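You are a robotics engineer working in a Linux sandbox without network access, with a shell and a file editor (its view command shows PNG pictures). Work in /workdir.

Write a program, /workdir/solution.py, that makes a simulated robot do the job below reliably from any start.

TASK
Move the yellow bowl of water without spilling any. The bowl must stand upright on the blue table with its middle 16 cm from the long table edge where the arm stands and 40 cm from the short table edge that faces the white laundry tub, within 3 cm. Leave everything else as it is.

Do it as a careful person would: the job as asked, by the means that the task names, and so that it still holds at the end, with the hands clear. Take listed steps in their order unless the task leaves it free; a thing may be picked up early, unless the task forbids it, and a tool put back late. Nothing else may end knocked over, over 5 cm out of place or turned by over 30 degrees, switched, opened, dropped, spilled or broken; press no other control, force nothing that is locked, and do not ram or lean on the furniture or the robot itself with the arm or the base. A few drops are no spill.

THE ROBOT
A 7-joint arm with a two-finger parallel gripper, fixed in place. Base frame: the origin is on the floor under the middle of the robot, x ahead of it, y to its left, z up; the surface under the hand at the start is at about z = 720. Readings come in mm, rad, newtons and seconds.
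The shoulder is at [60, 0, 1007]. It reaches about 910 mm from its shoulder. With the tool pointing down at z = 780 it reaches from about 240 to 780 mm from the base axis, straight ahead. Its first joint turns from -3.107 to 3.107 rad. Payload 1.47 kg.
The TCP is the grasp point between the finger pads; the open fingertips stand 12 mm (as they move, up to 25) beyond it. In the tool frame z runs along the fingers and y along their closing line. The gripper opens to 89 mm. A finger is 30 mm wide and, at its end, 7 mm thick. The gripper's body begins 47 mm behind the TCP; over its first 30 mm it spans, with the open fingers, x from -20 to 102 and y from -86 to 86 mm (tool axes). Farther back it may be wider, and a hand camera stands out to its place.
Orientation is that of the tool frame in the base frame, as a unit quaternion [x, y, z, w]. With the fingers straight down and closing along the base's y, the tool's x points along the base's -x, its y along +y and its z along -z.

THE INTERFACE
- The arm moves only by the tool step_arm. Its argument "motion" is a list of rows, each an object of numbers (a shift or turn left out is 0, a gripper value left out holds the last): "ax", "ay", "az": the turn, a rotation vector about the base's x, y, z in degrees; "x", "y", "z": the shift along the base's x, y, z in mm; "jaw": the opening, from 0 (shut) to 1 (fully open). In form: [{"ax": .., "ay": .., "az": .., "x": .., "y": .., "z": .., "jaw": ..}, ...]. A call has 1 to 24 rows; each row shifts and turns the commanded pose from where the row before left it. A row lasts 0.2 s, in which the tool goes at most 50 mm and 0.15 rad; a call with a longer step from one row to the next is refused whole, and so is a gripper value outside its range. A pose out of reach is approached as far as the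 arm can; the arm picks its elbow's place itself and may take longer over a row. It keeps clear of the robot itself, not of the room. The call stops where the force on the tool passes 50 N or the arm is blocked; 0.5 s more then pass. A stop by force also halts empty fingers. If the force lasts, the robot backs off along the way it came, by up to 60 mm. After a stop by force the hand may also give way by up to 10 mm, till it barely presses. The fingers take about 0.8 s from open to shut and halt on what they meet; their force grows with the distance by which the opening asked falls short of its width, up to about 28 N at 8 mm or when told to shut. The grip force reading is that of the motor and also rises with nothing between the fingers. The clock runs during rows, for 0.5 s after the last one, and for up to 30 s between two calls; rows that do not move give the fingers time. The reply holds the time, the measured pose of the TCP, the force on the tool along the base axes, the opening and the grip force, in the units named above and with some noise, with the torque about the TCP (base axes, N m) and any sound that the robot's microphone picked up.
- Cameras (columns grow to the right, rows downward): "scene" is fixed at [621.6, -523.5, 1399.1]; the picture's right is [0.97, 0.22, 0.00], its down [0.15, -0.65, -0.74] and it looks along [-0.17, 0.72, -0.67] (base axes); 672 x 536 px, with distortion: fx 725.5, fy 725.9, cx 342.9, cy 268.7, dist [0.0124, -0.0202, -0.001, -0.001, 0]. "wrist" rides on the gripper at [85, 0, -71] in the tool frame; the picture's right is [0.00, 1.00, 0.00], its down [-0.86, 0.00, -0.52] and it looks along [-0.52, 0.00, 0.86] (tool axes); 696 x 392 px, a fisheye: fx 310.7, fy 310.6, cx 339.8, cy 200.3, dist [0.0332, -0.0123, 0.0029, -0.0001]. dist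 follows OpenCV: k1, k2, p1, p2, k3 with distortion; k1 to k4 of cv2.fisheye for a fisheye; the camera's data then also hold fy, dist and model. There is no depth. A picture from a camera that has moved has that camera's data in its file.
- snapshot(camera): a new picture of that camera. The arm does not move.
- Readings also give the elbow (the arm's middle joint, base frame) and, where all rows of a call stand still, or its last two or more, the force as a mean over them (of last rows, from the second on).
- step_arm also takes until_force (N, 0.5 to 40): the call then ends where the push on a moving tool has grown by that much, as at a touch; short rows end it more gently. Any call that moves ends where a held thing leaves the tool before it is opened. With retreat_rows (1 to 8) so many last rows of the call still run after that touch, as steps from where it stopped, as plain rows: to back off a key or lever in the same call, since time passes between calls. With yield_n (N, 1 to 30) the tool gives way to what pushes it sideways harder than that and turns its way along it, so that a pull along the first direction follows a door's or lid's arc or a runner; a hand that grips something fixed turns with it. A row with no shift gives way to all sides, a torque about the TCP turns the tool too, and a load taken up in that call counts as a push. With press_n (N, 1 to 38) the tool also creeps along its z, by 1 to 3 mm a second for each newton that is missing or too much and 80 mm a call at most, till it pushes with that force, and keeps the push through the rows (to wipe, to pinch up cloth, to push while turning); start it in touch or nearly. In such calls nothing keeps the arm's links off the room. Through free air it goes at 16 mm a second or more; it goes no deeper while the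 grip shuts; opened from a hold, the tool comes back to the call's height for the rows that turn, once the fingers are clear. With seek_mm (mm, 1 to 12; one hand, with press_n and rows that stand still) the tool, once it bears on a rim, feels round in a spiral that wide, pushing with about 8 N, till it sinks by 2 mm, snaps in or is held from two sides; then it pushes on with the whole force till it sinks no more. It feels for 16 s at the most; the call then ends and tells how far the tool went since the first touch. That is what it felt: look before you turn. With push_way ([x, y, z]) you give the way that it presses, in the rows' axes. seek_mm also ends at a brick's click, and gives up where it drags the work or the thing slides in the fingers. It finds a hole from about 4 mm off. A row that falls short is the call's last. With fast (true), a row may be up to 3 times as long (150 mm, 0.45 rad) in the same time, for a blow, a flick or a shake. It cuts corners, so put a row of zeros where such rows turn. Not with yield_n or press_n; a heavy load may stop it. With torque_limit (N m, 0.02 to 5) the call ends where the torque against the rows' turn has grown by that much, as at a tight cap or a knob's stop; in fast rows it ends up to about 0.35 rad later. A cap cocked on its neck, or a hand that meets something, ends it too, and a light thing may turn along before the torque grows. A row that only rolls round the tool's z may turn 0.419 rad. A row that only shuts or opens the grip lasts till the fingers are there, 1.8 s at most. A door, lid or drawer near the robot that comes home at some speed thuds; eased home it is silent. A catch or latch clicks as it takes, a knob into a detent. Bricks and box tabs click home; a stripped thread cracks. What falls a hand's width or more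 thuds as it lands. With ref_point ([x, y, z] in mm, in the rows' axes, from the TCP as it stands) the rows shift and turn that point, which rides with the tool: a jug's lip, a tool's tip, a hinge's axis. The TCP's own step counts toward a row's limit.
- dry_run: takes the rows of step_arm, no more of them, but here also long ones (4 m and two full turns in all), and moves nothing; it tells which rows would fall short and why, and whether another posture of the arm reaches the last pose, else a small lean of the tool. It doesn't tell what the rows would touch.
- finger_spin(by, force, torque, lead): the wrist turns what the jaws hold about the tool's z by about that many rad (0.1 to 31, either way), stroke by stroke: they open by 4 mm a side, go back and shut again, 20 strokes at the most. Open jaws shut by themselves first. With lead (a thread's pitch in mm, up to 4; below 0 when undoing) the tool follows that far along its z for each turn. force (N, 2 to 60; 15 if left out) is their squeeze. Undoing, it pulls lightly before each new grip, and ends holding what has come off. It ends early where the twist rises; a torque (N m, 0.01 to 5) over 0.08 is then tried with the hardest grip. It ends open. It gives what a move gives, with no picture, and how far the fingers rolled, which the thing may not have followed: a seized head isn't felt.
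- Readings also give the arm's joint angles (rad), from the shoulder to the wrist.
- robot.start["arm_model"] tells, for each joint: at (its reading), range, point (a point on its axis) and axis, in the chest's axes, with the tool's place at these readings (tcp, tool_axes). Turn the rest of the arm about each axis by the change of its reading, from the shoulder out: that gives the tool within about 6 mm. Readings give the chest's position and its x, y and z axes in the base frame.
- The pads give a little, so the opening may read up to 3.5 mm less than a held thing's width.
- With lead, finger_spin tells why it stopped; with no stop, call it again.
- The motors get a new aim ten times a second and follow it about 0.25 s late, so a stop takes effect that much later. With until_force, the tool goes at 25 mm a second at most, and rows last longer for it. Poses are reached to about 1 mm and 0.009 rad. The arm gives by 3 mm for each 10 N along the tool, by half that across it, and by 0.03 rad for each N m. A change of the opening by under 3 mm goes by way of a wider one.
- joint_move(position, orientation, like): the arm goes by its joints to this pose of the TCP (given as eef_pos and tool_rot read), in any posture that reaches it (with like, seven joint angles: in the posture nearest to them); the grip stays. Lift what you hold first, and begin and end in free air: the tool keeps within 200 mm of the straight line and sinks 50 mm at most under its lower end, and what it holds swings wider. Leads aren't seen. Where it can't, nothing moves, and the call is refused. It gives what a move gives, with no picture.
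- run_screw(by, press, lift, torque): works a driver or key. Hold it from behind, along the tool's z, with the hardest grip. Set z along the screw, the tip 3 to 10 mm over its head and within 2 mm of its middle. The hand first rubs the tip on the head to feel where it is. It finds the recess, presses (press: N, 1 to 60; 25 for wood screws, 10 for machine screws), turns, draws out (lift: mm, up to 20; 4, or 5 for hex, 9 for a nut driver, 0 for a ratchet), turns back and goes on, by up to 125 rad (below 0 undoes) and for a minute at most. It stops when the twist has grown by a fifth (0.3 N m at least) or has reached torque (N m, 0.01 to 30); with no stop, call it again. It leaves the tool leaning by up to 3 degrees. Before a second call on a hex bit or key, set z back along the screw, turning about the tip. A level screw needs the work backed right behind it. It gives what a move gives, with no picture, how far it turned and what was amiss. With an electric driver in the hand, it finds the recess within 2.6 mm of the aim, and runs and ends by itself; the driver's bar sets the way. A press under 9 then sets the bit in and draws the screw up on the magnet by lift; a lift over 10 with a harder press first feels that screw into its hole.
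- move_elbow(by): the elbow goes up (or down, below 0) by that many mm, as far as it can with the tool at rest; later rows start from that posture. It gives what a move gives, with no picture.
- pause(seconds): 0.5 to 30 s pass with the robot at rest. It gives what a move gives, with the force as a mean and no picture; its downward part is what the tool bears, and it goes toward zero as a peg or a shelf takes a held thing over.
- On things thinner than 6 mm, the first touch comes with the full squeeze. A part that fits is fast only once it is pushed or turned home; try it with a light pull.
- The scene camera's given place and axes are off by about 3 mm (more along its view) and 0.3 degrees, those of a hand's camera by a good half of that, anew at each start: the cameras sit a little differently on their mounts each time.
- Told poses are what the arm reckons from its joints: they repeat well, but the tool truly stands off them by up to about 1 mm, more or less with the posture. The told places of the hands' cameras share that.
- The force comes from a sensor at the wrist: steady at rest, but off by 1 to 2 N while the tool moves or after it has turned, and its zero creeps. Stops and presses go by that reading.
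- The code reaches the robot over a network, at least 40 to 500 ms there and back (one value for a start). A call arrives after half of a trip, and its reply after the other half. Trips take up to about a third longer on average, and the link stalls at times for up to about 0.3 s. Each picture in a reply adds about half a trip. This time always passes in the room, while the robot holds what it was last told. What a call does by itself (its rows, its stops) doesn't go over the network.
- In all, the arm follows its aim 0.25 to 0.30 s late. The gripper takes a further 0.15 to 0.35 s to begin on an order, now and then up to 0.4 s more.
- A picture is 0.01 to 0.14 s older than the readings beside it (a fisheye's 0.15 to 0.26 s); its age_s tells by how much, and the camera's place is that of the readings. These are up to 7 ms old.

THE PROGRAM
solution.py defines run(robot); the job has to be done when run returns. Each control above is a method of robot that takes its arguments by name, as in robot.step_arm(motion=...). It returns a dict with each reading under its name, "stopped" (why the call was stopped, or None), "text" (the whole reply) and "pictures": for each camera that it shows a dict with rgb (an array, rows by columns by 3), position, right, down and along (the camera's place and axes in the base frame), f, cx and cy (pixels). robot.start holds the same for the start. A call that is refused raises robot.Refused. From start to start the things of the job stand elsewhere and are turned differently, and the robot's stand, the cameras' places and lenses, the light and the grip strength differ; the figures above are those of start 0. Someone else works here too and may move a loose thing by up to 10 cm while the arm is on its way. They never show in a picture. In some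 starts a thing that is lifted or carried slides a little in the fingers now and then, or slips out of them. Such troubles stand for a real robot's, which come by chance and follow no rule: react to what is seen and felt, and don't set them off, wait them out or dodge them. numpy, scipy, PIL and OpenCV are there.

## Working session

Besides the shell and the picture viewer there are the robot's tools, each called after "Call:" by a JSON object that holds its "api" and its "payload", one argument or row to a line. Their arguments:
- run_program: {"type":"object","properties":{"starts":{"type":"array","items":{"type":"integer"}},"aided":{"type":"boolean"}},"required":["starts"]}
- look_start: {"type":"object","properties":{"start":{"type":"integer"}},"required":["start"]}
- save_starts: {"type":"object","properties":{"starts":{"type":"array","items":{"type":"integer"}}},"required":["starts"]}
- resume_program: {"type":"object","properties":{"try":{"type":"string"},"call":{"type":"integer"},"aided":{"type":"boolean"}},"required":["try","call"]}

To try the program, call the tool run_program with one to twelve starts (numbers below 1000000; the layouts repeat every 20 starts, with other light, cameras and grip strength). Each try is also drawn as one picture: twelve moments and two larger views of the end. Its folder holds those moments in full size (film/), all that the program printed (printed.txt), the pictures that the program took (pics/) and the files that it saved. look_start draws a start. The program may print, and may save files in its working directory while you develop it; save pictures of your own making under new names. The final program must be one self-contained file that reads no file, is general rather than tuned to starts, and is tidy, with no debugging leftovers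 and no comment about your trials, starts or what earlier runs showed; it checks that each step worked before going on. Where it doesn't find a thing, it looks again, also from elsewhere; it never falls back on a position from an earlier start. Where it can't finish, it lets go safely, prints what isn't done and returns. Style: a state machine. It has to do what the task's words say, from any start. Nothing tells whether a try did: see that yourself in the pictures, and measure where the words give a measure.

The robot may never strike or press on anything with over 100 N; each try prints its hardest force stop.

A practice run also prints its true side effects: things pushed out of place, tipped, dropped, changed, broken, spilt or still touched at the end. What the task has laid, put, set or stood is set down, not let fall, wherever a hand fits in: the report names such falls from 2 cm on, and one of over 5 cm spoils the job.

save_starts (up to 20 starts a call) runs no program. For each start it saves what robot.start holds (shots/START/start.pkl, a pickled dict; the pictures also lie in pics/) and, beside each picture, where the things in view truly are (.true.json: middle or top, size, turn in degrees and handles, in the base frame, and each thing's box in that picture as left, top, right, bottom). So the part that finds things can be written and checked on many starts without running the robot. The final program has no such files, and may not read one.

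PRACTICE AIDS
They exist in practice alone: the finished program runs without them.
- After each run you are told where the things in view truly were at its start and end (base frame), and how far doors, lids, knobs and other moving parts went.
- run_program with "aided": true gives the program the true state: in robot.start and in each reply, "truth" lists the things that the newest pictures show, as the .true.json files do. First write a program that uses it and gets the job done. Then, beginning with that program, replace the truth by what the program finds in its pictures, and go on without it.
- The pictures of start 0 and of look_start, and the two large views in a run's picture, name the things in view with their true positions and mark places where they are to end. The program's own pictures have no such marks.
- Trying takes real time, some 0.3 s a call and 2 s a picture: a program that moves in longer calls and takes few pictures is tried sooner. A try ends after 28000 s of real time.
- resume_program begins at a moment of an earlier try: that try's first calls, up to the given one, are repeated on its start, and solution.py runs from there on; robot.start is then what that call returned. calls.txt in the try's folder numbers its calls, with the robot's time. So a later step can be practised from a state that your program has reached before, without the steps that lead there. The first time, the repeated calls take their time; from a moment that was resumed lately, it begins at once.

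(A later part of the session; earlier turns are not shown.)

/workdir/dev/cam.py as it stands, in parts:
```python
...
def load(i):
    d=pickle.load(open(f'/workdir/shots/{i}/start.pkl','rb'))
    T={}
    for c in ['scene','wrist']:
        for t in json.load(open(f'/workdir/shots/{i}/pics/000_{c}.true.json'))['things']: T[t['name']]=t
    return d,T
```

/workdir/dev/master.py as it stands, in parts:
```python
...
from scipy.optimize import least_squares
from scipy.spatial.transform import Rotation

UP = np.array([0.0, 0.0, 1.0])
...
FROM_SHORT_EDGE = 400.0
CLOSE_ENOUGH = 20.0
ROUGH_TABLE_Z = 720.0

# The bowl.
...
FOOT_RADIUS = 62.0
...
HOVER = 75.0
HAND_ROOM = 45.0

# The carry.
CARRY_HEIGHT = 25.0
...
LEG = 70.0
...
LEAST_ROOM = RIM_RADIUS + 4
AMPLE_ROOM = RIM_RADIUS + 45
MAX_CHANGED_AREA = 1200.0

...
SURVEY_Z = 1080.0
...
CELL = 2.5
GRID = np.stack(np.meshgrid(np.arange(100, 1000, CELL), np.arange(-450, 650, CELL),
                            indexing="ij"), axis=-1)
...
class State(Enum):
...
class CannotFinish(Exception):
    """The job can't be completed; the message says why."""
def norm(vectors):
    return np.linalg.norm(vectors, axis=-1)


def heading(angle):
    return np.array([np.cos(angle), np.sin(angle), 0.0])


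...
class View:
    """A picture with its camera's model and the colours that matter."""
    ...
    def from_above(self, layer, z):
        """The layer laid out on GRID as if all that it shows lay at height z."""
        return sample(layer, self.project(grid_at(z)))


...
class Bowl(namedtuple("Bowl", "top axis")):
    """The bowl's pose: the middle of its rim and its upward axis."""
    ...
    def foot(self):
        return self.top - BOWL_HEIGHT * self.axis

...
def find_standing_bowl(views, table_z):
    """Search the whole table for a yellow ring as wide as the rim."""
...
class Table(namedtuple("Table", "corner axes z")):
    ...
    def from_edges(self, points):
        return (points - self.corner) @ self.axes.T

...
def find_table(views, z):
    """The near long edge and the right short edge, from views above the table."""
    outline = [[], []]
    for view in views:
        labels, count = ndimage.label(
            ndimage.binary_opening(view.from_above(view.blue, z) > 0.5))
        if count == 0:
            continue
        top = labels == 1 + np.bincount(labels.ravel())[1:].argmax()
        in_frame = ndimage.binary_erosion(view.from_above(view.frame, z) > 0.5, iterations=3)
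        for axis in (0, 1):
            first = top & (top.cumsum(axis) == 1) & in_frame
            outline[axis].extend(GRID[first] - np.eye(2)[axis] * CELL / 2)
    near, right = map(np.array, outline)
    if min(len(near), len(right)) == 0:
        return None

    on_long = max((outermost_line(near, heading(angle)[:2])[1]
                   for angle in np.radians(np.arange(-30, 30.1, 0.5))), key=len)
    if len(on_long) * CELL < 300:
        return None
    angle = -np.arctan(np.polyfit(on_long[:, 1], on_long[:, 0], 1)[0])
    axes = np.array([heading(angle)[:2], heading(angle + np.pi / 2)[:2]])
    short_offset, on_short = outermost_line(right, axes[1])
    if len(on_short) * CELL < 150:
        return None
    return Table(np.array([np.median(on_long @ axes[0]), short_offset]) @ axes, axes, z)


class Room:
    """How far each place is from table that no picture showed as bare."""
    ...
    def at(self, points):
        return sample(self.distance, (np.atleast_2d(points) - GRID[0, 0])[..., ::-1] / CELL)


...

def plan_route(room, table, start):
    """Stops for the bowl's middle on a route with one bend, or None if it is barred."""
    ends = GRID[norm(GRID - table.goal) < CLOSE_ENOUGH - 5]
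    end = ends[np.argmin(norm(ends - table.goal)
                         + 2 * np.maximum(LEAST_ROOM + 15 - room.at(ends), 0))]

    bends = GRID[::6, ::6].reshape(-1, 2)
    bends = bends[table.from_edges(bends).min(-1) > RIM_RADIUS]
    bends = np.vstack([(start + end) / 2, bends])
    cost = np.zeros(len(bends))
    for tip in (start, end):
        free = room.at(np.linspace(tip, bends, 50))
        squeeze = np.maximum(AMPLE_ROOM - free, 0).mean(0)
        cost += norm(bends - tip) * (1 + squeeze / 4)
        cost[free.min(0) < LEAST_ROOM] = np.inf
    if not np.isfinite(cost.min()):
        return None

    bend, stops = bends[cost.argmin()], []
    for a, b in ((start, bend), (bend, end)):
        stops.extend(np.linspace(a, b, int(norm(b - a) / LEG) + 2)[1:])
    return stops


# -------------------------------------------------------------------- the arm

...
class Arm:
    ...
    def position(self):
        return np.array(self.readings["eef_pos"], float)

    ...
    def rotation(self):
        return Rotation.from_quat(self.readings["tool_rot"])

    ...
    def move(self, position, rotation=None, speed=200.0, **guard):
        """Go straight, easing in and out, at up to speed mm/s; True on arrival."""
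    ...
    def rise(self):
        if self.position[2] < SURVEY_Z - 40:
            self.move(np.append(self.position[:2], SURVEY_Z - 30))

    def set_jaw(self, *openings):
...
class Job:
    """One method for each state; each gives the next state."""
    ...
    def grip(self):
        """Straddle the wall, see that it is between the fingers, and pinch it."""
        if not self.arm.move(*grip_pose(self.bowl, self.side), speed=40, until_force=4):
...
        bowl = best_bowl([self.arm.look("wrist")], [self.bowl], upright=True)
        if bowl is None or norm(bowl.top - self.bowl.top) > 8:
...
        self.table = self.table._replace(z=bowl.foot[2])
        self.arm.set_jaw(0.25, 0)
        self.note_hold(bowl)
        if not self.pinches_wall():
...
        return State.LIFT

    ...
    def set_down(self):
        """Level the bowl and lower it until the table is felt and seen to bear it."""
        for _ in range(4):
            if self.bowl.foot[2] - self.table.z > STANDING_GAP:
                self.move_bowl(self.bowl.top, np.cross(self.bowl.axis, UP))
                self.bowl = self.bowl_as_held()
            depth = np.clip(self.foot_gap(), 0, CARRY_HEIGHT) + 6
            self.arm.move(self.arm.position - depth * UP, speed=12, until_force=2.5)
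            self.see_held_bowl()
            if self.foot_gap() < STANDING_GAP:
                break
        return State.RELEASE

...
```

```bash
cd /workdir; cat runs/006_*/log.txt | grep share | sort | awk '{k=$3" "$4; if(!(k in m)){m[k]=$2}; n[k]++} END{for(k in m)print k,"min share",m[k],n[k]}'; cat runs/006_*/log.txt | grep changed | sort -k2 -n | tail -3; for i in 17 21 30; do grep -v -e share -e changed runs/006_start$i/log.txt | grep -B1 -A1 -e '> SET_DOWN' | cut -c1-120; done; grep -h -e '^grip' -e '^set_down' runs/006_*/log.txt | cut -c1-110 | sort | awk 'NR%3==0'
python3 -c "
import cv2,numpy as np,glob
s=[]
for i in [17,21,30]:
    f=sorted(glob.glob(f'runs/006_start{i}/pics/*_wrist.png')); s.append(np.hstack([cv2.imread(f[1]),cv2.imread(f[-1])]))
cv2.imwrite('pics/w.png',np.vstack(s))"
```

```text
3 True min share 1.00 28
1 True min share 0.87 32
1 False min share 0.87 124
set_down > RELEASE 79.5 B [405.7 172.5 756. ] [ 0.  -0.1] gap 0.2 [] jaw 6.1 F [-0.1, -0.1, -1.2] q [0.1 0.1 0.1 2.6 0.8 0.5 2.6] stopped in row 19: the force on the tool changed b
set_down > RELEASE 88.3 B [501.9 266.7 758.3] [0.1 0. ] gap 0.6 [] jaw 4.0 F [-0.1, -0.3, -1.0] q [0.2 0.3 0.1 2.3 0.7 0.6 2.8] stopped in row 17: the force on the tool changed b
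set_down > RELEASE 92.0 B [502.7 222.2 760.5] [-0.1 -0.3] gap -0.0 [] jaw 5.5 F [0.0, -0.3, -1.8] q [0.2 0.3 0.  2.3 0.7 0.6 2.7] stopped in row 19: the force on the tool changed b
carry > CARRY 33.4 B [621.2 -70.8 786. ] [-0.9 -0.3] gap 24.9 [] jaw 5.1 F [-0.1, -0.1, -1.8] q [-0.2  0.6 -0.2  1.8  0.
carry > SET_DOWN 36.8 B [564.4 -63.7 760.1] [-0.3  0.2] gap -0.4 [] jaw 6.2 F [0.6, 0.3, 0.4] q [-0.3  0.4 -0.2  2.   0.
release > SURVEY 45.2 B [564.5 -63.8 760. ] [-0.2  0.2] gap -0.3 [] jaw 48.8 F [0.1, 0.0, 0.0] q [-0.3  0.3 -0.3  1.9  0
--
carry > CARRY 82.7 B [498.2 158.9 786.2] [ 0.2 -0.6] gap 25.3 [] jaw 5.5 F [0.5, 0.1, -2.1] q [ 0.1  0.2 -0.1  2.4  0.7 
carry > SET_DOWN 86.2 B [502.3 222.8 785.5] [-0.1 -0.3] gap 25.0 [] jaw 5.5 F [0.0, 0.5, -2.1] q [ 0.2  0.2 -0.   2.3  0
release > SURVEY 98.5 B [502.7 222.2 760.5] [-0.1 -0.3] gap -0.0 [] jaw 48.8 F [-0.2, 0.2, -0.1] q [ 0.2  0.1 -0.1  2.3 
grip > LIFT 26.7 B [633.9 -65.4 761.7] [0. 0.] gap 0.0 [] jaw 6.1 F [0.2, 0.3, 0.1] q [-0.2  0.6 -0.2  1.8  0.7  0.9  2.
lift > SET_DOWN 28.7 B [630.4 -50.4 761.8] [-0.3 -0.1] gap -0.2 [] jaw 6.8 F [0.0, -0.3, -0.2] q [-0.2  0.5 -0.2  1.8  0
release > SURVEY 36.2 B [630.5 -50.7 761.8] [-0.2 -0. ] gap -0.2 [] jaw 49.3 F [0.2, 0.0, -0.1] q [-0.2  0.4 -0.3  1.8  
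--
carry > CARRY 69.0 B [492.2  -4.7 783.2] [0.1 2.3] gap 19.2 [] jaw 5.8 F [0.0, 0.1, -2.3] q [-0.1  0.2 -0.3  2.3  0.6  0
carry > SET_DOWN 71.7 B [493.2  53.  774.1] [0.5 3.9] gap 8.3 [] jaw 5.8 F [0.0, 0.0, -2.1] q [-0.   0.2 -0.2  2.4  0.6 
release > SURVEY 81.3 B [493.   55.3 761.4] [-0.2 -0.1] gap -0.5 [] jaw 49.0 F [-0.2, 0.0, -0.1] q [-0.1  0.1 -0.3  2.3 
--
carry > CARRY 110.5 B [496.8 163.1 787.1] [-1.6  0.5] gap 24.0 [] jaw 7.6 F [0.1, -0.3, -1.9] q [ 0.2  0.2 -0.1  2.4  0.
carry > SET_DOWN 113.3 B [500.7 222.2 787.4] [-1.9  0.2] gap 24.1 [] jaw 7.6 F [0.1, -0.1, -2.1] q [ 0.2  0.2 -0.1  2.3 
release > SURVEY 124.3 B [499.5 222.6 762.3] [0.3 0.1] gap 0.7 [] jaw 49.3 F [0.1, 0.1, -0.2] q [ 0.2  0.1 -0.1  2.3  0.
grip > LIFT 27.1 B [636.5 -40.  758. ] [0. 0.] gap 0.0 [] jaw 4.4 F [0.1, -0.1, -0.2] q [-0.2  0.6 -0.2  1.8  0.7  0.8  
lift > SET_DOWN 29.2 B [638.6 -29.2 757.8] [-0.2 -0. ] gap -0.4 [] jaw 6.4 F [-0.5, -0.6, 0.8] q [-0.2  0.5 -0.2  1.8  0
release > SURVEY 37.2 B [638.4 -28.8 757.9] [-0.2  0. ] gap -0.4 [] jaw 48.8 F [-0.3, -0.1, 0.1] q [-0.2  0.4 -0.2  1.8 
--
carry > CARRY 79.5 B [499.9 204.1 782.5] [ 0.2 -0. ] gap 24.7 [] jaw 4.4 F [0.1, -0.3, -1.7] q [0.2 0.2 0.  2.3 0.7 0.6 
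carry > SET_DOWN 82.8 B [502.1 267.2 782.6] [-0.2  0.1] gap 24.7 [] jaw 4.4 F [0.0, -0.2, -1.8] q [0.2 0.3 0.1 2.3 0.7 0
release > SURVEY 94.4 B [501.9 266.7 758.3] [0.1 0. ] gap 0.6 [] jaw 48.8 F [0.4, -0.1, 0.3] q [0.2 0.1 0.  2.3 0.6 0.7 
grip > LIFT 23.6 B [626.4 -90.2 762.2] [0. 0.] gap 0.0 [] jaw 8.4 F [-0.5, 0.6, 1.6] q [-0.2  0.6 -0.2  1.8  0
grip > LIFT 25.7 B [703.3 -62.2 756.1] [0. 0.] gap 0.0 [] jaw 5.9 F [0.0, -0.3, 0.0] q [-0.2  0.8 -0.2  1.5  0
grip > LIFT 27.1 B [636.5 -40.  758. ] [0. 0.] gap 0.0 [] jaw 4.4 F [0.1, -0.1, -0.2] q [-0.2  0.6 -0.2  1.8  
grip > LIFT 29.3 B [ 638.9 -137.2  755.7] [0. 0.] gap 0.0 [] jaw 6.1 F [-0.5, 0.0, -0.1] q [-0.3  0.7 -0.2  1.
grip > LIFT 58.9 B [638.3 -29.2 757.6] [0. 0.] gap 0.0 [] jaw 4.4 F [-0.1, 0.6, 0.2] q [-0.1  0.6 -0.2  1.9  0
set_down > RELEASE 30.4 B [630.5 -50.7 761.8] [-0.2 -0. ] gap -0.2 [] jaw 6.8 F [-0.2, -0.1, -0.1] q [-0.2  0.
set_down > RELEASE 48.6 B [450.6 222.6 759.3] [ 0.  -0.1] gap 0.0 [] jaw 4.4 F [0.0, -0.3, -0.9] q [ 0.3  0.2 
set_down > RELEASE 58.0 B [402.6 175.9 760.1] [-0.1 -0.1] gap -0.3 [] jaw 5.3 F [-0.7, -0.3, 0.1] q [0.1 0.  0
set_down > RELEASE 66.2 B [451.8 224.7 755.9] [-0.  -0.1] gap -0.3 [] jaw 5.9 F [0.0, -0.2, -1.5] q [0.1 0.2 0
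set_down > RELEASE 79.5 B [405.7 172.5 756. ] [ 0.  -0.1] gap 0.2 [] jaw 6.1 F [-0.1, -0.1, -1.2] q [0.1 0.1 0
```

View /workdir/pics/w.png

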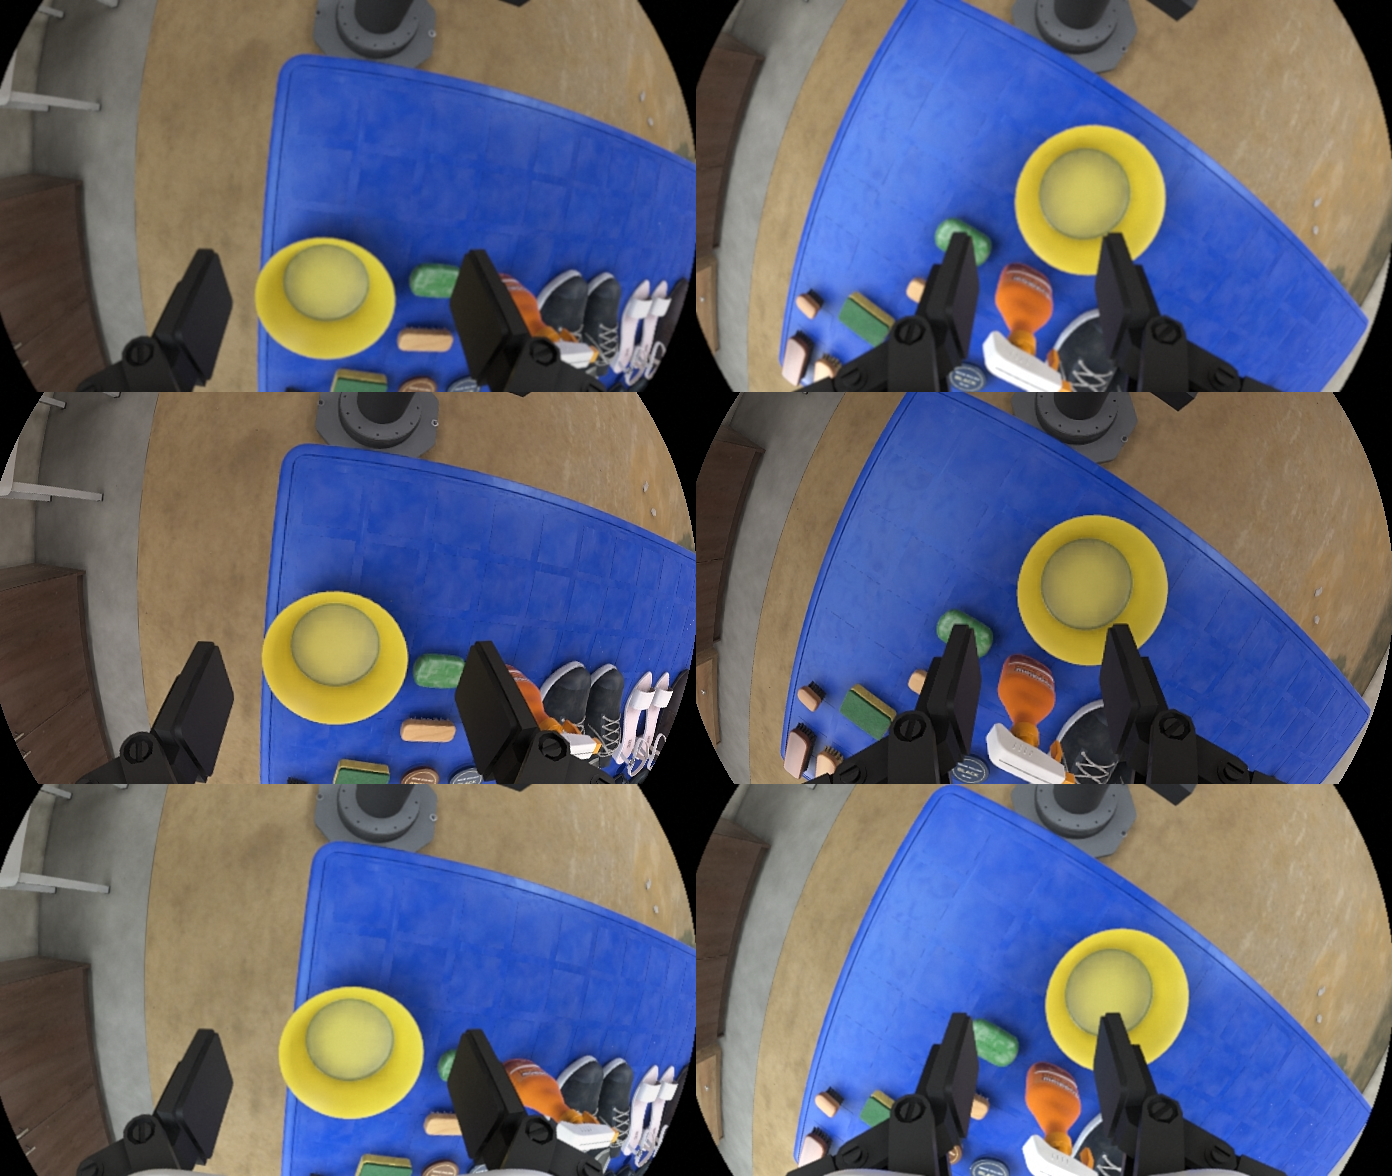

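View /workdir/runs/006_start21/film.png

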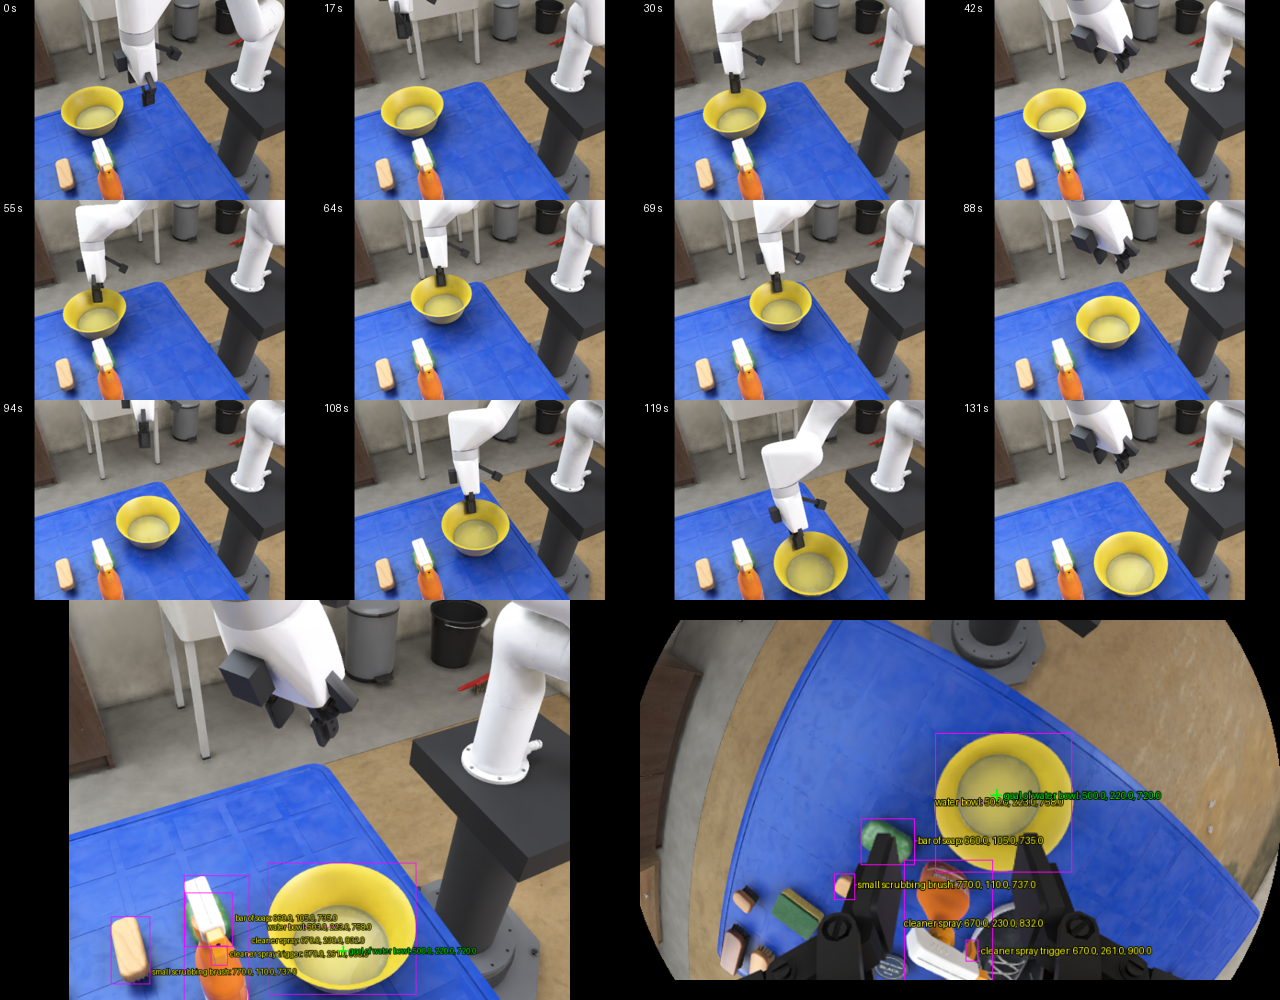

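```bash
cd /workdir; cat runs/006_*/log.txt | grep '^  changed' | sort -k2 -n | tail -2; python3 - <<'E'
s=open('dev/master.py').read()
def rep(a,b):
    global s
    assert s.count(a)==1,a
    s=s.replace(a,b)
a=s.index("def plan_route"); b=s.index("# -------------------------------------------------------------------- the arm")
s=s[:a]+'''def plan_route(room, table, start):
    """Stops for the bowl's middle on a short and roomy route, or None if it is barred."""
    ends = GRID[norm(GRID - table.goal) < CLOSE_ENOUGH - 4]
    end = ends[np.argmin(norm(ends - table.goal)
                         + 2 * np.maximum(LEAST_ROOM + 15 - room.at(ends), 0))]
    stops = GRID[::6, ::6].reshape(-1, 2)
    usable = (table.from_edges(stops).min(-1) > EDGE_ROOM) & (room.at(stops) > LEAST_ROOM)
    stops = np.vstack([start, end, stops[usable]])

    a, b = KDTree(stops).query_pairs(LEG, output_type="ndarray").T
    free = room.at(np.linspace(stops[a], stops[b], 8))
    squeeze = np.maximum(AMPLE_ROOM - free, 0).mean(0)
    cost = 10 + norm(stops[a] - stops[b]) * (1 + squeeze / 4)
    clear = free.min(0) > LEAST_ROOM
    legs = csr_matrix((cost[clear], (a[clear], b[clear])), shape=(len(stops), len(stops)))
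    to_end, onward = dijkstra(legs, directed=False, indices=1, return_predecessors=True)
    if not np.isfinite(to_end[0]):
        return None
    route = [onward[0]]
    while route[-1] != 1:
        route.append(onward[route[-1]])
    return list(stops[route])


'''+s[b:]
rep("from scipy.spatial.transform","from scipy.sparse import csr_matrix\nfrom scipy.sparse.csgraph import dijkstra\nfrom scipy.spatial import KDTree\nfrom scipy.spatial.transform")
rep("MAX_CHANGED_AREA =","EDGE_ROOM = FOOT_RADIUS + 25\nMAX_CHANGED_AREA =")
rep("CLOSE_ENOUGH = 20.0\nROUGH_TABLE_Z = 720.0\n","CLOSE_ENOUGH = 18.0\n\n# The table. Its edge is rounded, so its outline is seen a little below its top.\nROUGH_TABLE_Z = 720.0\nOUTLINE_BELOW_TOP = 7.0\n")
rep("""    outline = [[], []]
""","""    outline, outline_z = [[], []], z - OUTLINE_BELOW_TOP
""")
rep("ndimage.binary_opening(view.from_above(view.blue, z) > 0.5))","ndimage.binary_opening(view.from_above(view.blue, outline_z) > 0.5))")
rep("ndimage.binary_erosion(view.from_above(view.frame, z) > 0.5, iterations=3)","ndimage.binary_erosion(view.from_above(view.frame, outline_z) > 0.5,\n                                          iterations=3)")
rep("speed=40, until_force=4","speed=40, until_force=TOUCH")
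rep("until_force=2.5","until_force=TOUCH")
rep("HAND_ROOM = 45.0\n","HAND_ROOM = 45.0\nTOUCH = 2.5  # newtons\n")
open('dev/master.py','w').write(s)
E
cd dev; cat > off4.py <<'E'
import sys,glob,json,time
from master import *
np.set_printoptions(precision=1,suppress=True,linewidth=200)
G={17:(500,220),18:(400,170),19:(400,220),20:(450,220),21:(500,220),22:(450,220),23:(450,220),24:(450,220),25:(400,220),26:(450,220),27:(400,170),30:(500,270)}
rng=np.random.default_rng(0)
def pic(f,k):
    p=json.load(open(f[:-3]+'json')); im=cv2.imread(f)[:,:,::-1].astype(float)
    if k: im=im*rng.choice([.45,.7,1.4])*rng.uniform(.87,1.13,3)+rng.normal(0,5,im.shape)
    p['rgb']=im.clip(0,255).astype('uint8'); return View(p)
E=[];bad=0;tot=0
for i,g in G.items():
    fs=sorted(glob.glob(f'/workdir/runs/006_start{i}/pics/*.png'))
    for name,F in (('first',fs[2:5]),('last',fs[-3:])):
        for k in range(5):
            V=[pic(f,k) for f in F]; B=find_standing_bowl(V,720)
            T=B and find_table(V[:2],B.foot[2])
            if T is None: print(i,name,k,'none',B is None); continue
            R=Room(V,T,B); r=plan_route(R,T,B.top[:2])
            if r is None: print(i,name,k,'barred')
            E.append([k,*(T.goal-g)])
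            if k==0 and name=='last':
                base=R.distance==0
                base&=GRID[...,0]>g[0]+120
                for _ in range(25):
                    st=np.array(g)+[rng.uniform(0,300),rng.uniform(-340,-220)]
                    R.distance=ndimage.distance_transform_edt(~base)*CELL
                    if R.at(st)[0]<78: continue
                    R.distance=ndimage.distance_transform_edt(~(base&(norm(GRID-st)>LEAST_ROOM+8)))*CELL
                    tot+=1
                    if plan_route(R,T,st) is None: bad+=1; print('barred from',i,st-g)
E=np.array(E); print('plain',E[E[:,0]==0,1:].mean(0),abs(E[E[:,0]==0,1:]).max(0),'spoilt',abs(E[:,1:]).max(0),len(E),'routes',bad,tot)
E
time python3 off4.py
```

```text
  changed 0.0
  changed 0.0
plain [-0.1 -0.6] [3.9 4.4] spoilt [4.  6.2] 120 routes 0 264
real	1m14.512s
user	1m13.762s
sys	0m0.768s
```

```bash
cd /workdir; cat > dev/fault.py <<'E'

_run=run
def run(robot):
    x=[t for t in robot.start['truth'] if t['name']=='water bowl'][0]['centre'][0]
    mode={621:'stale',702:'rim',580:'refused',624:'watch',628:'sides',463:'inside'}[int(x)]; print('FAULT',mode); n=[0]
    S,A,C,L=Job.survey,Job.approach,Job.carry,Job.lift
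    def survey(s):
        r=S(s)
        if mode=='stale' and s.rounds==1 and r is not State.DONE: s.bowl=Bowl(s.bowl.top+[-70,65,0],UP)
        if mode=='sides' and s.rounds<4: s.sides=[np.radians([0,-70,-150,-170][s.rounds])]+s.sides
        return r
    def approach(s):
        r=A(s)
        if mode in('rim','inside') and s.rounds==1: s.bowl=Bowl(s.bowl.top+(26 if mode=='rim' else -26)*heading(s.side),UP)
        return r
    def lift(s):
        r=L(s); return State.SET_DOWN if mode=='sides' and s.rounds<3 else r
    def carry(s):
        n[0]+=1
        if mode=='refused' and n[0]==3: robot.step_arm(motion=[{'x':500}])
        if mode=='watch' and n[0]==2:
            m=(abs(GRID-[480,260])<[28,43]).all(-1); s.watch.things|=m; s.watch.bare&=~m
        return C(s)
    Job.survey,Job.approach,Job.carry,Job.lift=survey,approach,carry,lift
    _run(robot)
E
cat dev/master.py dev/tail.py dev/fault.py > solution.py
```

```text
(no output)
```

Call:
{"api": "run_program", "payload": {
  "starts": [0,2,3,4,5,6],
  "aided": true
}}

```text
start 0: the program ran to its end; ended at 77 s after 62 calls; force stops 0; side effects: none; picture: runs/007_start0/film.png
truly, at the start (base frame, mm): water bowl middle [621.0, -54.0, 758.0], turned -92.0 degrees; bar of soap middle [610.0, 105.0, 735.0], turned -90.0 degrees; cleaner spray trigger middle [620.0, 260.0, 900.0], turned to -0.0 degrees (shut 0.0, open 20.0); cleaner spray middle [620.0, 230.0, 832.0], turned -90.0 degrees; small scrubbing brush middle [720.0, 110.0, 737.0], turned -90.0 degrees
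truly, at the end (base frame, mm): water bowl middle [448.0, 223.0, 758.0], turned -74.0 degrees; cleaner spray trigger middle [620.0, 260.0, 900.0], turned to -0.0 degrees (shut 0.0, open 20.0); cleaner spray middle [620.0, 230.0, 832.0], turned -90.0 degrees; bar of soap middle [610.0, 105.0, 735.0], turned -90.0 degrees; small scrubbing brush middle [720.0, 110.0, 737.0], turned -90.0 degrees
truly, parts that move: cleaner spray trigger turns from 0 (shut) to 20 (open) degrees: -0 at the start, -0 to -0 on the way, -0 at the end
FAULT stale
Trying again: the bowl is no longer where it was seen.
Done: the bowl stands 156 mm from the long edge and 401 mm from the short edge.

start 2: the program ran to its end; ended at 108 s after 68 calls; force stops 0; side effects: none; picture: runs/007_start2/film.png
truly, at the start (base frame, mm): water bowl middle [702.0, -62.0, 758.0], turned 0.0 degrees; bar of soap middle [610.0, 105.0, 735.0], turned -90.0 degrees; small scrubbing brush middle [720.0, 110.0, 737.0], turned -90.0 degrees; cleaner spray middle [620.0, 230.0, 832.0], turned -90.0 degrees; cleaner spray trigger middle [620.0, 260.0, 900.0], turned to -0.0 degrees (shut 0.0, open 20.0); sponge middle [850.0, 15.0, 736.0]; polish dauber middle [900.0, -105.0, 739.0], turned -100.0 degrees; brown polish lid middle [850.0, 130.0, 738.0], turned 80.0 degrees; brown polish tin middle [850.0, 130.0, 729.0], turned 80.0 degrees
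truly, at the end (base frame, mm): water bowl middle [450.0, 222.0, 758.0], turned 40.0 degrees; cleaner spray trigger middle [620.0, 260.0, 900.0], turned to -0.0 degrees (shut 0.0, open 20.0); cleaner spray middle [620.0, 230.0, 832.0], turned -90.0 degrees; bar of soap middle [610.0, 105.0, 735.0], turned -90.0 degrees; small scrubbing brush middle [720.0, 110.0, 737.0], turned -90.0 degrees
truly, parts that move: cleaner spray trigger turns from 0 (shut) to 20 (open) degrees: -0 at the start, -0 to -0 on the way, -0 at the end
FAULT rim
Trying again: the fingers did not get round the wall.
Done: the bowl stands 159 mm from the long edge and 401 mm from the short edge.

start 3: the program ran to its end; ended at 150 s after 95 calls; force stops 0; side effects: none; picture: runs/007_start3/film.png
truly, at the start (base frame, mm): water bowl middle [628.0, -89.0, 758.0], turned -91.0 degrees; cleaner spray trigger middle [620.0, 260.0, 900.0], turned to -0.0 degrees (shut 0.0, open 20.0); cleaner spray middle [620.0, 230.0, 832.0], turned -90.0 degrees; bar of soap middle [610.0, 105.0, 735.0], turned -90.0 degrees; trainer middle [725.0, 385.0, 777.0], turned -177.0 degrees; small scrubbing brush middle [720.0, 110.0, 737.0], turned -90.0 degrees; trainer middle [728.0, 502.0, 777.0], turned 180.0 degrees
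truly, at the end (base frame, mm): water bowl middle [453.0, 221.0, 758.0], turned -31.0 degrees; cleaner spray trigger middle [620.0, 260.0, 900.0], turned to -0.0 degrees (shut 0.0, open 20.0); cleaner spray middle [620.0, 230.0, 832.0], turned -90.0 degrees; bar of soap middle [610.0, 105.0, 735.0], turned -90.0 degrees; small scrubbing brush middle [720.0, 110.0, 737.0], turned -90.0 degrees
truly, parts that move: cleaner spray trigger turns from 0 (shut) to 20 (open) degrees: -0 at the start, -0 to -0 on the way, -0 at the end
FAULT sides
Done: the bowl stands 163 mm from the long edge and 403 mm from the short edge.

start 4: the program ran to its end; ended at 49 s after 28 calls; force stops 0; side effects: none; picture: runs/007_start4/film.png
truly, at the start (base frame, mm): water bowl middle [580.0, -85.0, 758.0], turned 169.0 degrees; cleaner spray trigger middle [620.0, 261.0, 900.0], turned to -0.0 degrees (shut 0.0, open 20.0); cleaner spray middle [620.0, 230.0, 832.0], turned -90.0 degrees
truly, at the end (base frame, mm): water bowl middle [522.0, -60.0, 758.0], turned 175.0 degrees; bar of soap middle [610.0, 105.0, 735.0], turned -90.0 degrees; small scrubbing brush middle [720.0, 110.0, 737.0], turned -90.0 degrees; cleaner spray middle [620.0, 230.0, 832.0], turned -90.0 degrees; sponge middle [850.0, 15.0, 736.0]; polish dauber middle [900.0, -105.0, 739.0], turned -100.0 degrees
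truly, parts that move: cleaner spray trigger turns from 0 (shut) to 20 (open) degrees: -0 at the start, -0 to -0 on the way, -0 at the end
FAULT refused
Not done: the bowl is not known to be in its place, because row 1 steps farther than a row can; nothing moved.

start 5: the program ran to its end; ended at 109 s after 73 calls; force stops 0; side effects: none; picture: runs/007_start5/film.png
truly, at the start (base frame, mm): water bowl middle [624.0, -86.0, 758.0], turned -11.0 degrees; cleaner spray trigger middle [570.0, 260.0, 900.0], turned to -0.0 degrees (shut 0.0, open 20.0); bar of soap middle [560.0, 105.0, 735.0], turned -90.0 degrees; cleaner spray middle [570.0, 230.0, 832.0], turned -90.0 degrees; small scrubbing brush middle [670.0, 110.0, 737.0], turned -90.0 degrees
truly, at the end (base frame, mm): water bowl middle [399.0, 222.0, 758.0], turned 12.0 degrees; cleaner spray middle [570.0, 230.0, 832.0], turned -90.0 degrees; bar of soap middle [560.0, 105.0, 735.0], turned -90.0 degrees; small scrubbing brush middle [670.0, 110.0, 737.0], turned -90.0 degrees; trainer middle [675.0, 385.0, 777.0], turned -177.0 degrees; brown polish lid middle [800.0, 130.0, 738.0], turned 80.0 degrees; black polish lid middle [800.0, 230.0, 738.0], turned 100.0 degrees; brown polish tin middle [800.0, 130.0, 729.0], turned 80.0 degrees
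truly, parts that move: cleaner spray trigger turns from 0 (shut) to 20 (open) degrees: -0 at the start, -0 to -0 on the way, -0 at the end
FAULT watch
Trying again: something near the route has been moved.
Done: the bowl stands 159 mm from the long edge and 399 mm from the short edge.

start 6: the program ran to its end; ended at 97 s after 54 calls; force stops 0; side effects: none; picture: runs/007_start6/film.png
truly, at the start (base frame, mm): water bowl middle [463.0, -14.0, 758.0], turned 84.0 degrees; cleaner spray trigger middle [620.0, 260.0, 900.0], turned to -0.0 degrees (shut 0.0, open 20.0); bar of soap middle [610.0, 105.0, 735.0], turned -90.0 degrees; cleaner spray middle [620.0, 230.0, 832.0], turned -90.0 degrees; small scrubbing brush middle [720.0, 110.0, 737.0], turned -90.0 degrees
truly, at the end (base frame, mm): water bowl middle [455.0, 226.0, 758.0], turned 125.0 degrees; cleaner spray trigger middle [620.0, 260.0, 900.0], turned to -0.0 degrees (shut 0.0, open 20.0); cleaner spray middle [620.0, 230.0, 832.0], turned -90.0 degrees; bar of soap middle [610.0, 105.0, 735.0], turned -90.0 degrees; small scrubbing brush middle [720.0, 110.0, 737.0], turned -90.0 degrees
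truly, parts that move: cleaner spray trigger turns from 0 (shut) to 20 (open) degrees: -0 at the start, -0 to -0 on the way, -0 at the end
FAULT inside
Trying again: the wall is not between the fingers.
Done: the bowl stands 163 mm from the long edge and 399 mm from the short edge.
```

```bash
cd /workdir; grep -h '^grip > RELEASE' runs/007_*/log.txt | cut -c1-170; grep -h route runs/007_start{0,2}/log.txt; cp dev/master.py solution.py; sed -n '1,70p;/- the job/,$p' solution.py; awk 'length>100' solution.py; wc -l solution.py
```

```text
grip > RELEASE 22.5 B [694.  -89.2 756.8] [0. 0.] gap -0.3 ([701.0, -64.0, 758.0], 0) jaw 48.8 F [0.0, -0.1, -0.1] q [-0.3  0.8 -0.2  1.5  0.6  1.   2.7] stopped in row 1
grip > RELEASE 26.6 B [472.6  10.8 757.3] [0. 0.] gap -5.2 ([465.0, -11.0, 758.0], 0) jaw 49.1 F [-0.3, -0.5, 0.1] q [-0.   0.2 -0.3  2.5  0.8  0.6  2.5] 
  goal [452.3 221.6] z 719.9 route [[580.0, -60.0], [535.0, -75.0], [490.0, -30.0], [460.0, 15.0], [445.0, 60.0], [445.0, 120.0], [445.0, 165.0], [452.0, 222.0]]
  goal [451.2 221.7] z 719.3 route [[580.0, -60.0], [535.0, -75.0], [490.0, -30.0], [475.0, -15.0], [445.0, 45.0], [445.0, 105.0], [445.0, 165.0], [450.0, 222.0]]
  goal [451.8 221.7] z 718.8 route [[450.0, 215.0]]
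  goal [452.7 219.4] z 719.1 route [[670.0, -60.0], [625.0, -90.0], [565.0, -75.0], [505.0, -45.0], [475.0, -15.0], [445.0, 45.0], [445.0, 105.0], [445.0, 165.0], [452.0, 220.0]]
  goal [452.1 219.2] z 718.9 route [[685.0, -60.0], [625.0, -90.0], [580.0, -90.0], [520.0, -60.0], [475.0, -15.0], [445.0, 45.0], [445.0, 105.0], [445.0, 165.0], [452.0, 220.0]]
  goal [452.  218.9] z 716.8 route [[458.0, 218.0]]
"""Move the yellow bowl of water to its place on the blue table.

SURVEY -> APPROACH -> GRIP -> LIFT -> CARRY -> SET_DOWN -> RELEASE -> SURVEY

The hand pinches the bowl's wall and carries it low, level and over bare table
only, so that it can be set down anywhere. Any trouble on the way leads through
SET_DOWN and RELEASE to a new SURVEY, which also judges whether the job is done.
Lengths are in mm, in the base frame.
"""
from collections import namedtuple
from contextlib import suppress
from enum import Enum, auto

import cv2
import numpy as np
from scipy import ndimage
from scipy.optimize import least_squares
from scipy.sparse import csr_matrix
from scipy.sparse.csgraph import dijkstra
from scipy.spatial import KDTree
from scipy.spatial.transform import Rotation

UP = np.array([0.0, 0.0, 1.0])

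# The task. The laundry tub stands beyond the short edge on the robot's right.
FROM_LONG_EDGE = 160.0
FROM_SHORT_EDGE = 400.0
CLOSE_ENOUGH = 18.0

# The table. Its edge is rounded, so its outline is seen a little below its top.
ROUGH_TABLE_Z = 720.0
OUTLINE_BELOW_TOP = 7.0

# The bowl.
RIM_RADIUS = 96.5
FOOT_RADIUS = 62.0
BOWL_HEIGHT = 74.0
WALL_LEAN = np.radians(22.5)

# The grip. A side is the bearing of the hand from the bowl's middle.
GRIP_RADIUS = 84.0
GRIP_BELOW_RIM = 16.0
GRIP_SIDES = np.radians([-110, -130, -90, -150, -170, -70])
END_SIDE = np.radians(-90)
JAW_AROUND_WALL = 0.55
MIN_WALL_GAP, MAX_WALL_GAP = 1.0, 14.0
MIN_OPEN_GAP = 10.0
HOVER = 75.0
HAND_ROOM = 45.0
TOUCH = 2.5  # newtons

# The carry.
CARRY_HEIGHT = 25.0
MIN_FOOT_GAP = 10.0
STANDING_GAP = 4.0
MAX_TILT = np.radians(7)
LEG = 70.0
LEG_TURN = np.radians(15)
LEAST_ROOM = RIM_RADIUS + 4
AMPLE_ROOM = RIM_RADIUS + 45
EDGE_ROOM = FOOT_RADIUS + 25
MAX_CHANGED_AREA = 1200.0

# Looking.
SURVEY_Z = 1080.0
SURVEY_SPOTS = [(520, -70), (520, 150), (450, 30), (600, 0), (460, -190)]
SURVEY_POSTURE = [0.0, 0.3, -0.1, 1.35, 0.0, 1.85, 2.7]
MIN_RIM_SHARE = 0.75
CELL = 2.5
GRID = np.stack(np.meshgrid(np.arange(100, 1000, CELL), np.arange(-450, 650, CELL),
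# -------------------------------------------------------------------- the job

class Job:
    """One method for each state; each gives the next state."""

    def __init__(self, robot):
        self.arm = Arm(robot)
        self.rounds = 0
        self.table = None
        self.room = None
        self.watch = None
        self.bowl = None
        self.route = []
        self.sides = list(GRIP_SIDES)
        self.side = None
        self.in_hand = None

    def survey(self):
        """Find the bowl, the edges and a route, from more spots where needed."""
        self.arm.rise()
        self.arm.take_posture(*survey_pose(SURVEY_SPOTS[0]), SURVEY_POSTURE)
        overhead = [self.arm.look("wrist")]
        for spot in SURVEY_SPOTS[1:]:
            self.arm.move(*survey_pose(spot))
            overhead = overhead[-2:] + [self.arm.look("wrist")]
            trouble = self.read_table(overhead, self.arm.look("scene"))
            if trouble is None:
                break
        else:
            raise CannotFinish(trouble)
        if self.bowl_is_placed():
            return State.DONE
        self.rounds += 1
        if self.rounds > MAX_ROUNDS:
            raise CannotFinish(f"it was not brought there in {MAX_ROUNDS} attempts")
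        return State.APPROACH

    def approach(self):
        """Hover over the wall and make sure that the bowl is still there."""
        self.side = self.choose_side()
        position, rotation = grip_pose(self.bowl, self.side, HOVER)
        self.arm.set_jaw(JAW_AROUND_WALL)
        if not (self.arm.move(position + 150 * UP, rotation)
                and self.arm.move(position, rotation, speed=150)):
            return self.change_side("the hand did not get over the bowl", State.SURVEY)
        bowl = find_standing_bowl([self.arm.look("wrist")], self.table.z)
        if bowl is None:
            return self.change_side("the bowl is not seen from above its wall", State.SURVEY)
        if norm(bowl.top[:2] - self.bowl.top[:2]) > 15:
            return self.retry("the bowl is no longer where it was seen", State.SURVEY)
        self.bowl = bowl
        return State.GRIP

    def grip(self):
        """Straddle the wall, see that it is between the fingers, and pinch it."""
        if not self.arm.move(*grip_pose(self.bowl, self.side), speed=40, until_force=TOUCH):
            return self.change_side("the fingers did not get round the wall", State.RELEASE)
        bowl = best_bowl([self.arm.look("wrist")], [self.bowl], upright=True)
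        if bowl is None or norm(bowl.top - self.bowl.top) > 8:
            return self.change_side("the wall is not between the fingers", State.RELEASE)
        self.table = self.table._replace(z=bowl.foot[2])
        self.arm.set_jaw(0.25, 0)
        self.note_hold(bowl)
        if not self.pinches_wall():
            return self.change_side("the fingers did not shut on the wall", State.RELEASE)
        return State.LIFT

    def lift(self):
        arrived = self.arm.move(self.arm.position + CARRY_HEIGHT * UP, speed=30)
        return self.check_carry(arrived)

    def carry(self):
        """Go one leg of the route, turning the hand toward its last side."""
        scene = self.arm.look("scene")
        if self.watch.changed_area(scene, self.bowl, self.route) > MAX_CHANGED_AREA:
            return self.retry("something near the route has been moved", State.SET_DOWN)
        turn = np.clip((END_SIDE - self.side) / len(self.route), -LEG_TURN, LEG_TURN)
        self.side += turn
        top = np.append(self.route.pop(0), self.bowl.top[2])
        return self.check_carry(self.move_bowl(top, turn * UP))

    def set_down(self):
        """Level the bowl and lower it until the table is felt and seen to bear it."""
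        for _ in range(4):
            if self.bowl.foot[2] - self.table.z > STANDING_GAP:
                self.move_bowl(self.bowl.top, np.cross(self.bowl.axis, UP))
                self.bowl = self.bowl_as_held()
            depth = np.clip(self.foot_gap(), 0, CARRY_HEIGHT) + 6
            self.arm.move(self.arm.position - depth * UP, speed=12, until_force=TOUCH)
            self.see_held_bowl()
            if self.foot_gap() < STANDING_GAP:
                break
        return State.RELEASE

    def release(self):
        """Open gently and draw the fingers out along the wall.

        Fingers that are shut on nothing open only a little, lest they shove the bowl.
        """
        if self.pinches_wall():
            self.arm.set_jaw(0.15, 0.25, JAW_AROUND_WALL)
        else:
            self.arm.set_jaw(0.15 if self.arm.gap <= MIN_WALL_GAP else JAW_AROUND_WALL)
        self.in_hand = None
        if self.arm.gap < MIN_OPEN_GAP:
            raise CannotFinish("the fingers do not open")
        self.arm.move(self.arm.position - self.arm.rotation.apply([0, 0, HOVER]), speed=60)
        return State.SURVEY

    def let_go(self):
        """Leave the bowl standing and the hand clear of it."""
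        if self.in_hand is not None:
            with suppress(self.arm.robot.Refused):
                self.set_down()
            with suppress(self.arm.robot.Refused, CannotFinish):
                self.release()

    # Helpers of the states.

    @staticmethod
    def retry(reason, state):
        print(f"Trying again: {reason}.")
        return state

    def change_side(self, reason, state):
        self.sides.remove(self.side)
        self.sides.append(self.side)
        return self.retry(reason, state)

    def read_table(self, overhead, scene):
        """Take the bowl, the table and the route from the views; gives what is amiss."""
        views = overhead + [scene]
        self.bowl = find_standing_bowl(views, ROUGH_TABLE_Z)
        if self.bowl is None:
            return "no upright yellow bowl was found"
        self.table = find_table(overhead, self.bowl.foot[2])
        if self.table is None:
            return "the table's edges were not found"
        self.room = Room(views, self.table, self.bowl)
        self.watch = Watch(scene, self.table, self.bowl)
        self.route = plan_route(self.room, self.table, self.bowl.top[:2])
        if self.route is None and not self.bowl_is_placed():
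            return "other things bar the way"
        return None

    def bowl_is_placed(self):
        return norm(self.bowl.top[:2] - self.table.goal) < CLOSE_ENOUGH

    def choose_side(self):
        for side in self.sides:
            hover, rotation = grip_pose(self.bowl, side, HOVER)
            poses = [(hover + 150 * UP, rotation), (hover, rotation), grip_pose(self.bowl, side)]
            if self.room.at(hover[:2])[0] > HAND_ROOM and self.arm.can_reach(poses):
                return side
        raise CannotFinish("no free side of the bowl is in reach")

    def pinches_wall(self):
        return MIN_WALL_GAP < self.arm.gap < MAX_WALL_GAP

    def foot_gap(self):
        return self.bowl.lowest_z - self.table.z

    def note_hold(self, bowl):
        self.bowl = bowl
        self.in_hand = Bowl(*self.arm.rotation.inv().apply([bowl.top - self.arm.position,
                                                           bowl.axis]))

    def bowl_as_held(self):
        offset, axis = self.arm.rotation.apply(self.in_hand)
        return Bowl(self.arm.position + offset, axis)

    def move_bowl(self, top, turn):
        """Bring the held bowl's top there, turned by that rotation vector."""
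        rotation = Rotation.from_rotvec(turn) * self.arm.rotation
        return self.arm.move(top - rotation.apply(self.in_hand.top), rotation, speed=60)

    def see_held_bowl(self):
        """Measure the bowl anew: still as it was held, slid down, or swung."""
        top, axis = self.bowl = self.bowl_as_held()
        offset = top - self.arm.position
        guesses = [Bowl(top - share * self.foot_gap() * UP, axis) for share in (0, 0.5, 1)]
        for hinge in self.side + np.radians([0, 180, -90]):
            sag = Rotation.from_rotvec(np.radians(12) * heading(hinge))
            guesses.append(Bowl(self.arm.position + sag.apply(offset), sag.apply(axis)))
        for camera in ("wrist", "scene"):
            bowl = best_bowl([self.arm.look(camera)], guesses, upright=False)
            if bowl is not None:
                self.note_hold(bowl)
                return True
        return False

    def check_carry(self, arrived):
        if not self.see_held_bowl():
            return self.retry("the bowl is not seen in the hand", State.SET_DOWN)
        if not self.pinches_wall() and self.foot_gap() < STANDING_GAP:
            return self.retry("the bowl has left the fingers", State.RELEASE)
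        if self.foot_gap() < MIN_FOOT_GAP or self.bowl.tilt > MAX_TILT:
            return self.retry("the bowl has slid in the fingers", State.SET_DOWN)
        if not arrived:
            return self.retry("the arm stopped short", State.SET_DOWN)
        return State.CARRY if self.route else State.SET_DOWN


def run(robot):
    job = Job(robot)
    steps = {
        State.SURVEY: job.survey,
        State.APPROACH: job.approach,
        State.GRIP: job.grip,
        State.LIFT: job.lift,
        State.CARRY: job.carry,
        State.SET_DOWN: job.set_down,
        State.RELEASE: job.release,
    }
    state = State.SURVEY
    try:
        while state is not State.DONE:
            state = steps[state]()
    except (CannotFinish, robot.Refused) as reason:
        job.let_go()
        print(f"Not done: the bowl is not known to be in its place, because {reason}.")
        return
    long_edge, short_edge = job.table.from_edges(job.bowl.top[:2])
    print(f"Done: the bowl stands {long_edge:.0f} mm from the long edge "
          f"and {short_edge:.0f} mm from the short edge.")
665 solution.py
```

```bash
cd /workdir; python3 - <<'E'
s=open('dev/master.py').read()
def rep(a,b):
    global s
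    assert s.count(a)==1,a
    s=s.replace(a,b)
rep('''        self.arm.move(self.arm.position - self.arm.rotation.apply([0, 0, HOVER]), speed=60)
        return State.SURVEY
''','''        clear = self.arm.position - self.arm.rotation.apply([0, 0, HOVER])
        for _ in range(3):
            self.arm.move(clear, speed=60)
            if norm(clear - self.arm.position) < 10:
                return State.SURVEY
        raise CannotFinish("the hand does not come clear of the bowl")
''')
rep('''        if self.position[2] < SURVEY_Z - 40:
            self.move(np.append(self.position[:2], SURVEY_Z - 30))
''','''        """Go straight up; True once the hand is above all that stands on the table."""
        for _ in range(2):
            self.move(np.append(self.position[:2], SURVEY_Z - 30))
            if self.position[2] > CLEAR_Z:
                return True
        return False
''')
rep('''        self.arm.rise()
''','''        if not self.arm.rise():
            raise CannotFinish("the hand cannot be raised to look")
''')
rep("SURVEY_Z = 1080.0\n","CLEAR_Z = ROUGH_TABLE_Z + 255\nSURVEY_Z = ROUGH_TABLE_Z + 360\n")
rep('''    def lift(self):
''','''    def lift(self):
        """Raise the bowl and see that it has come along."""
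''')
open('dev/master.py','w').write(s)
E
cp dev/master.py solution.py; python3 -c "import solution"
```

```text
(no output)
```

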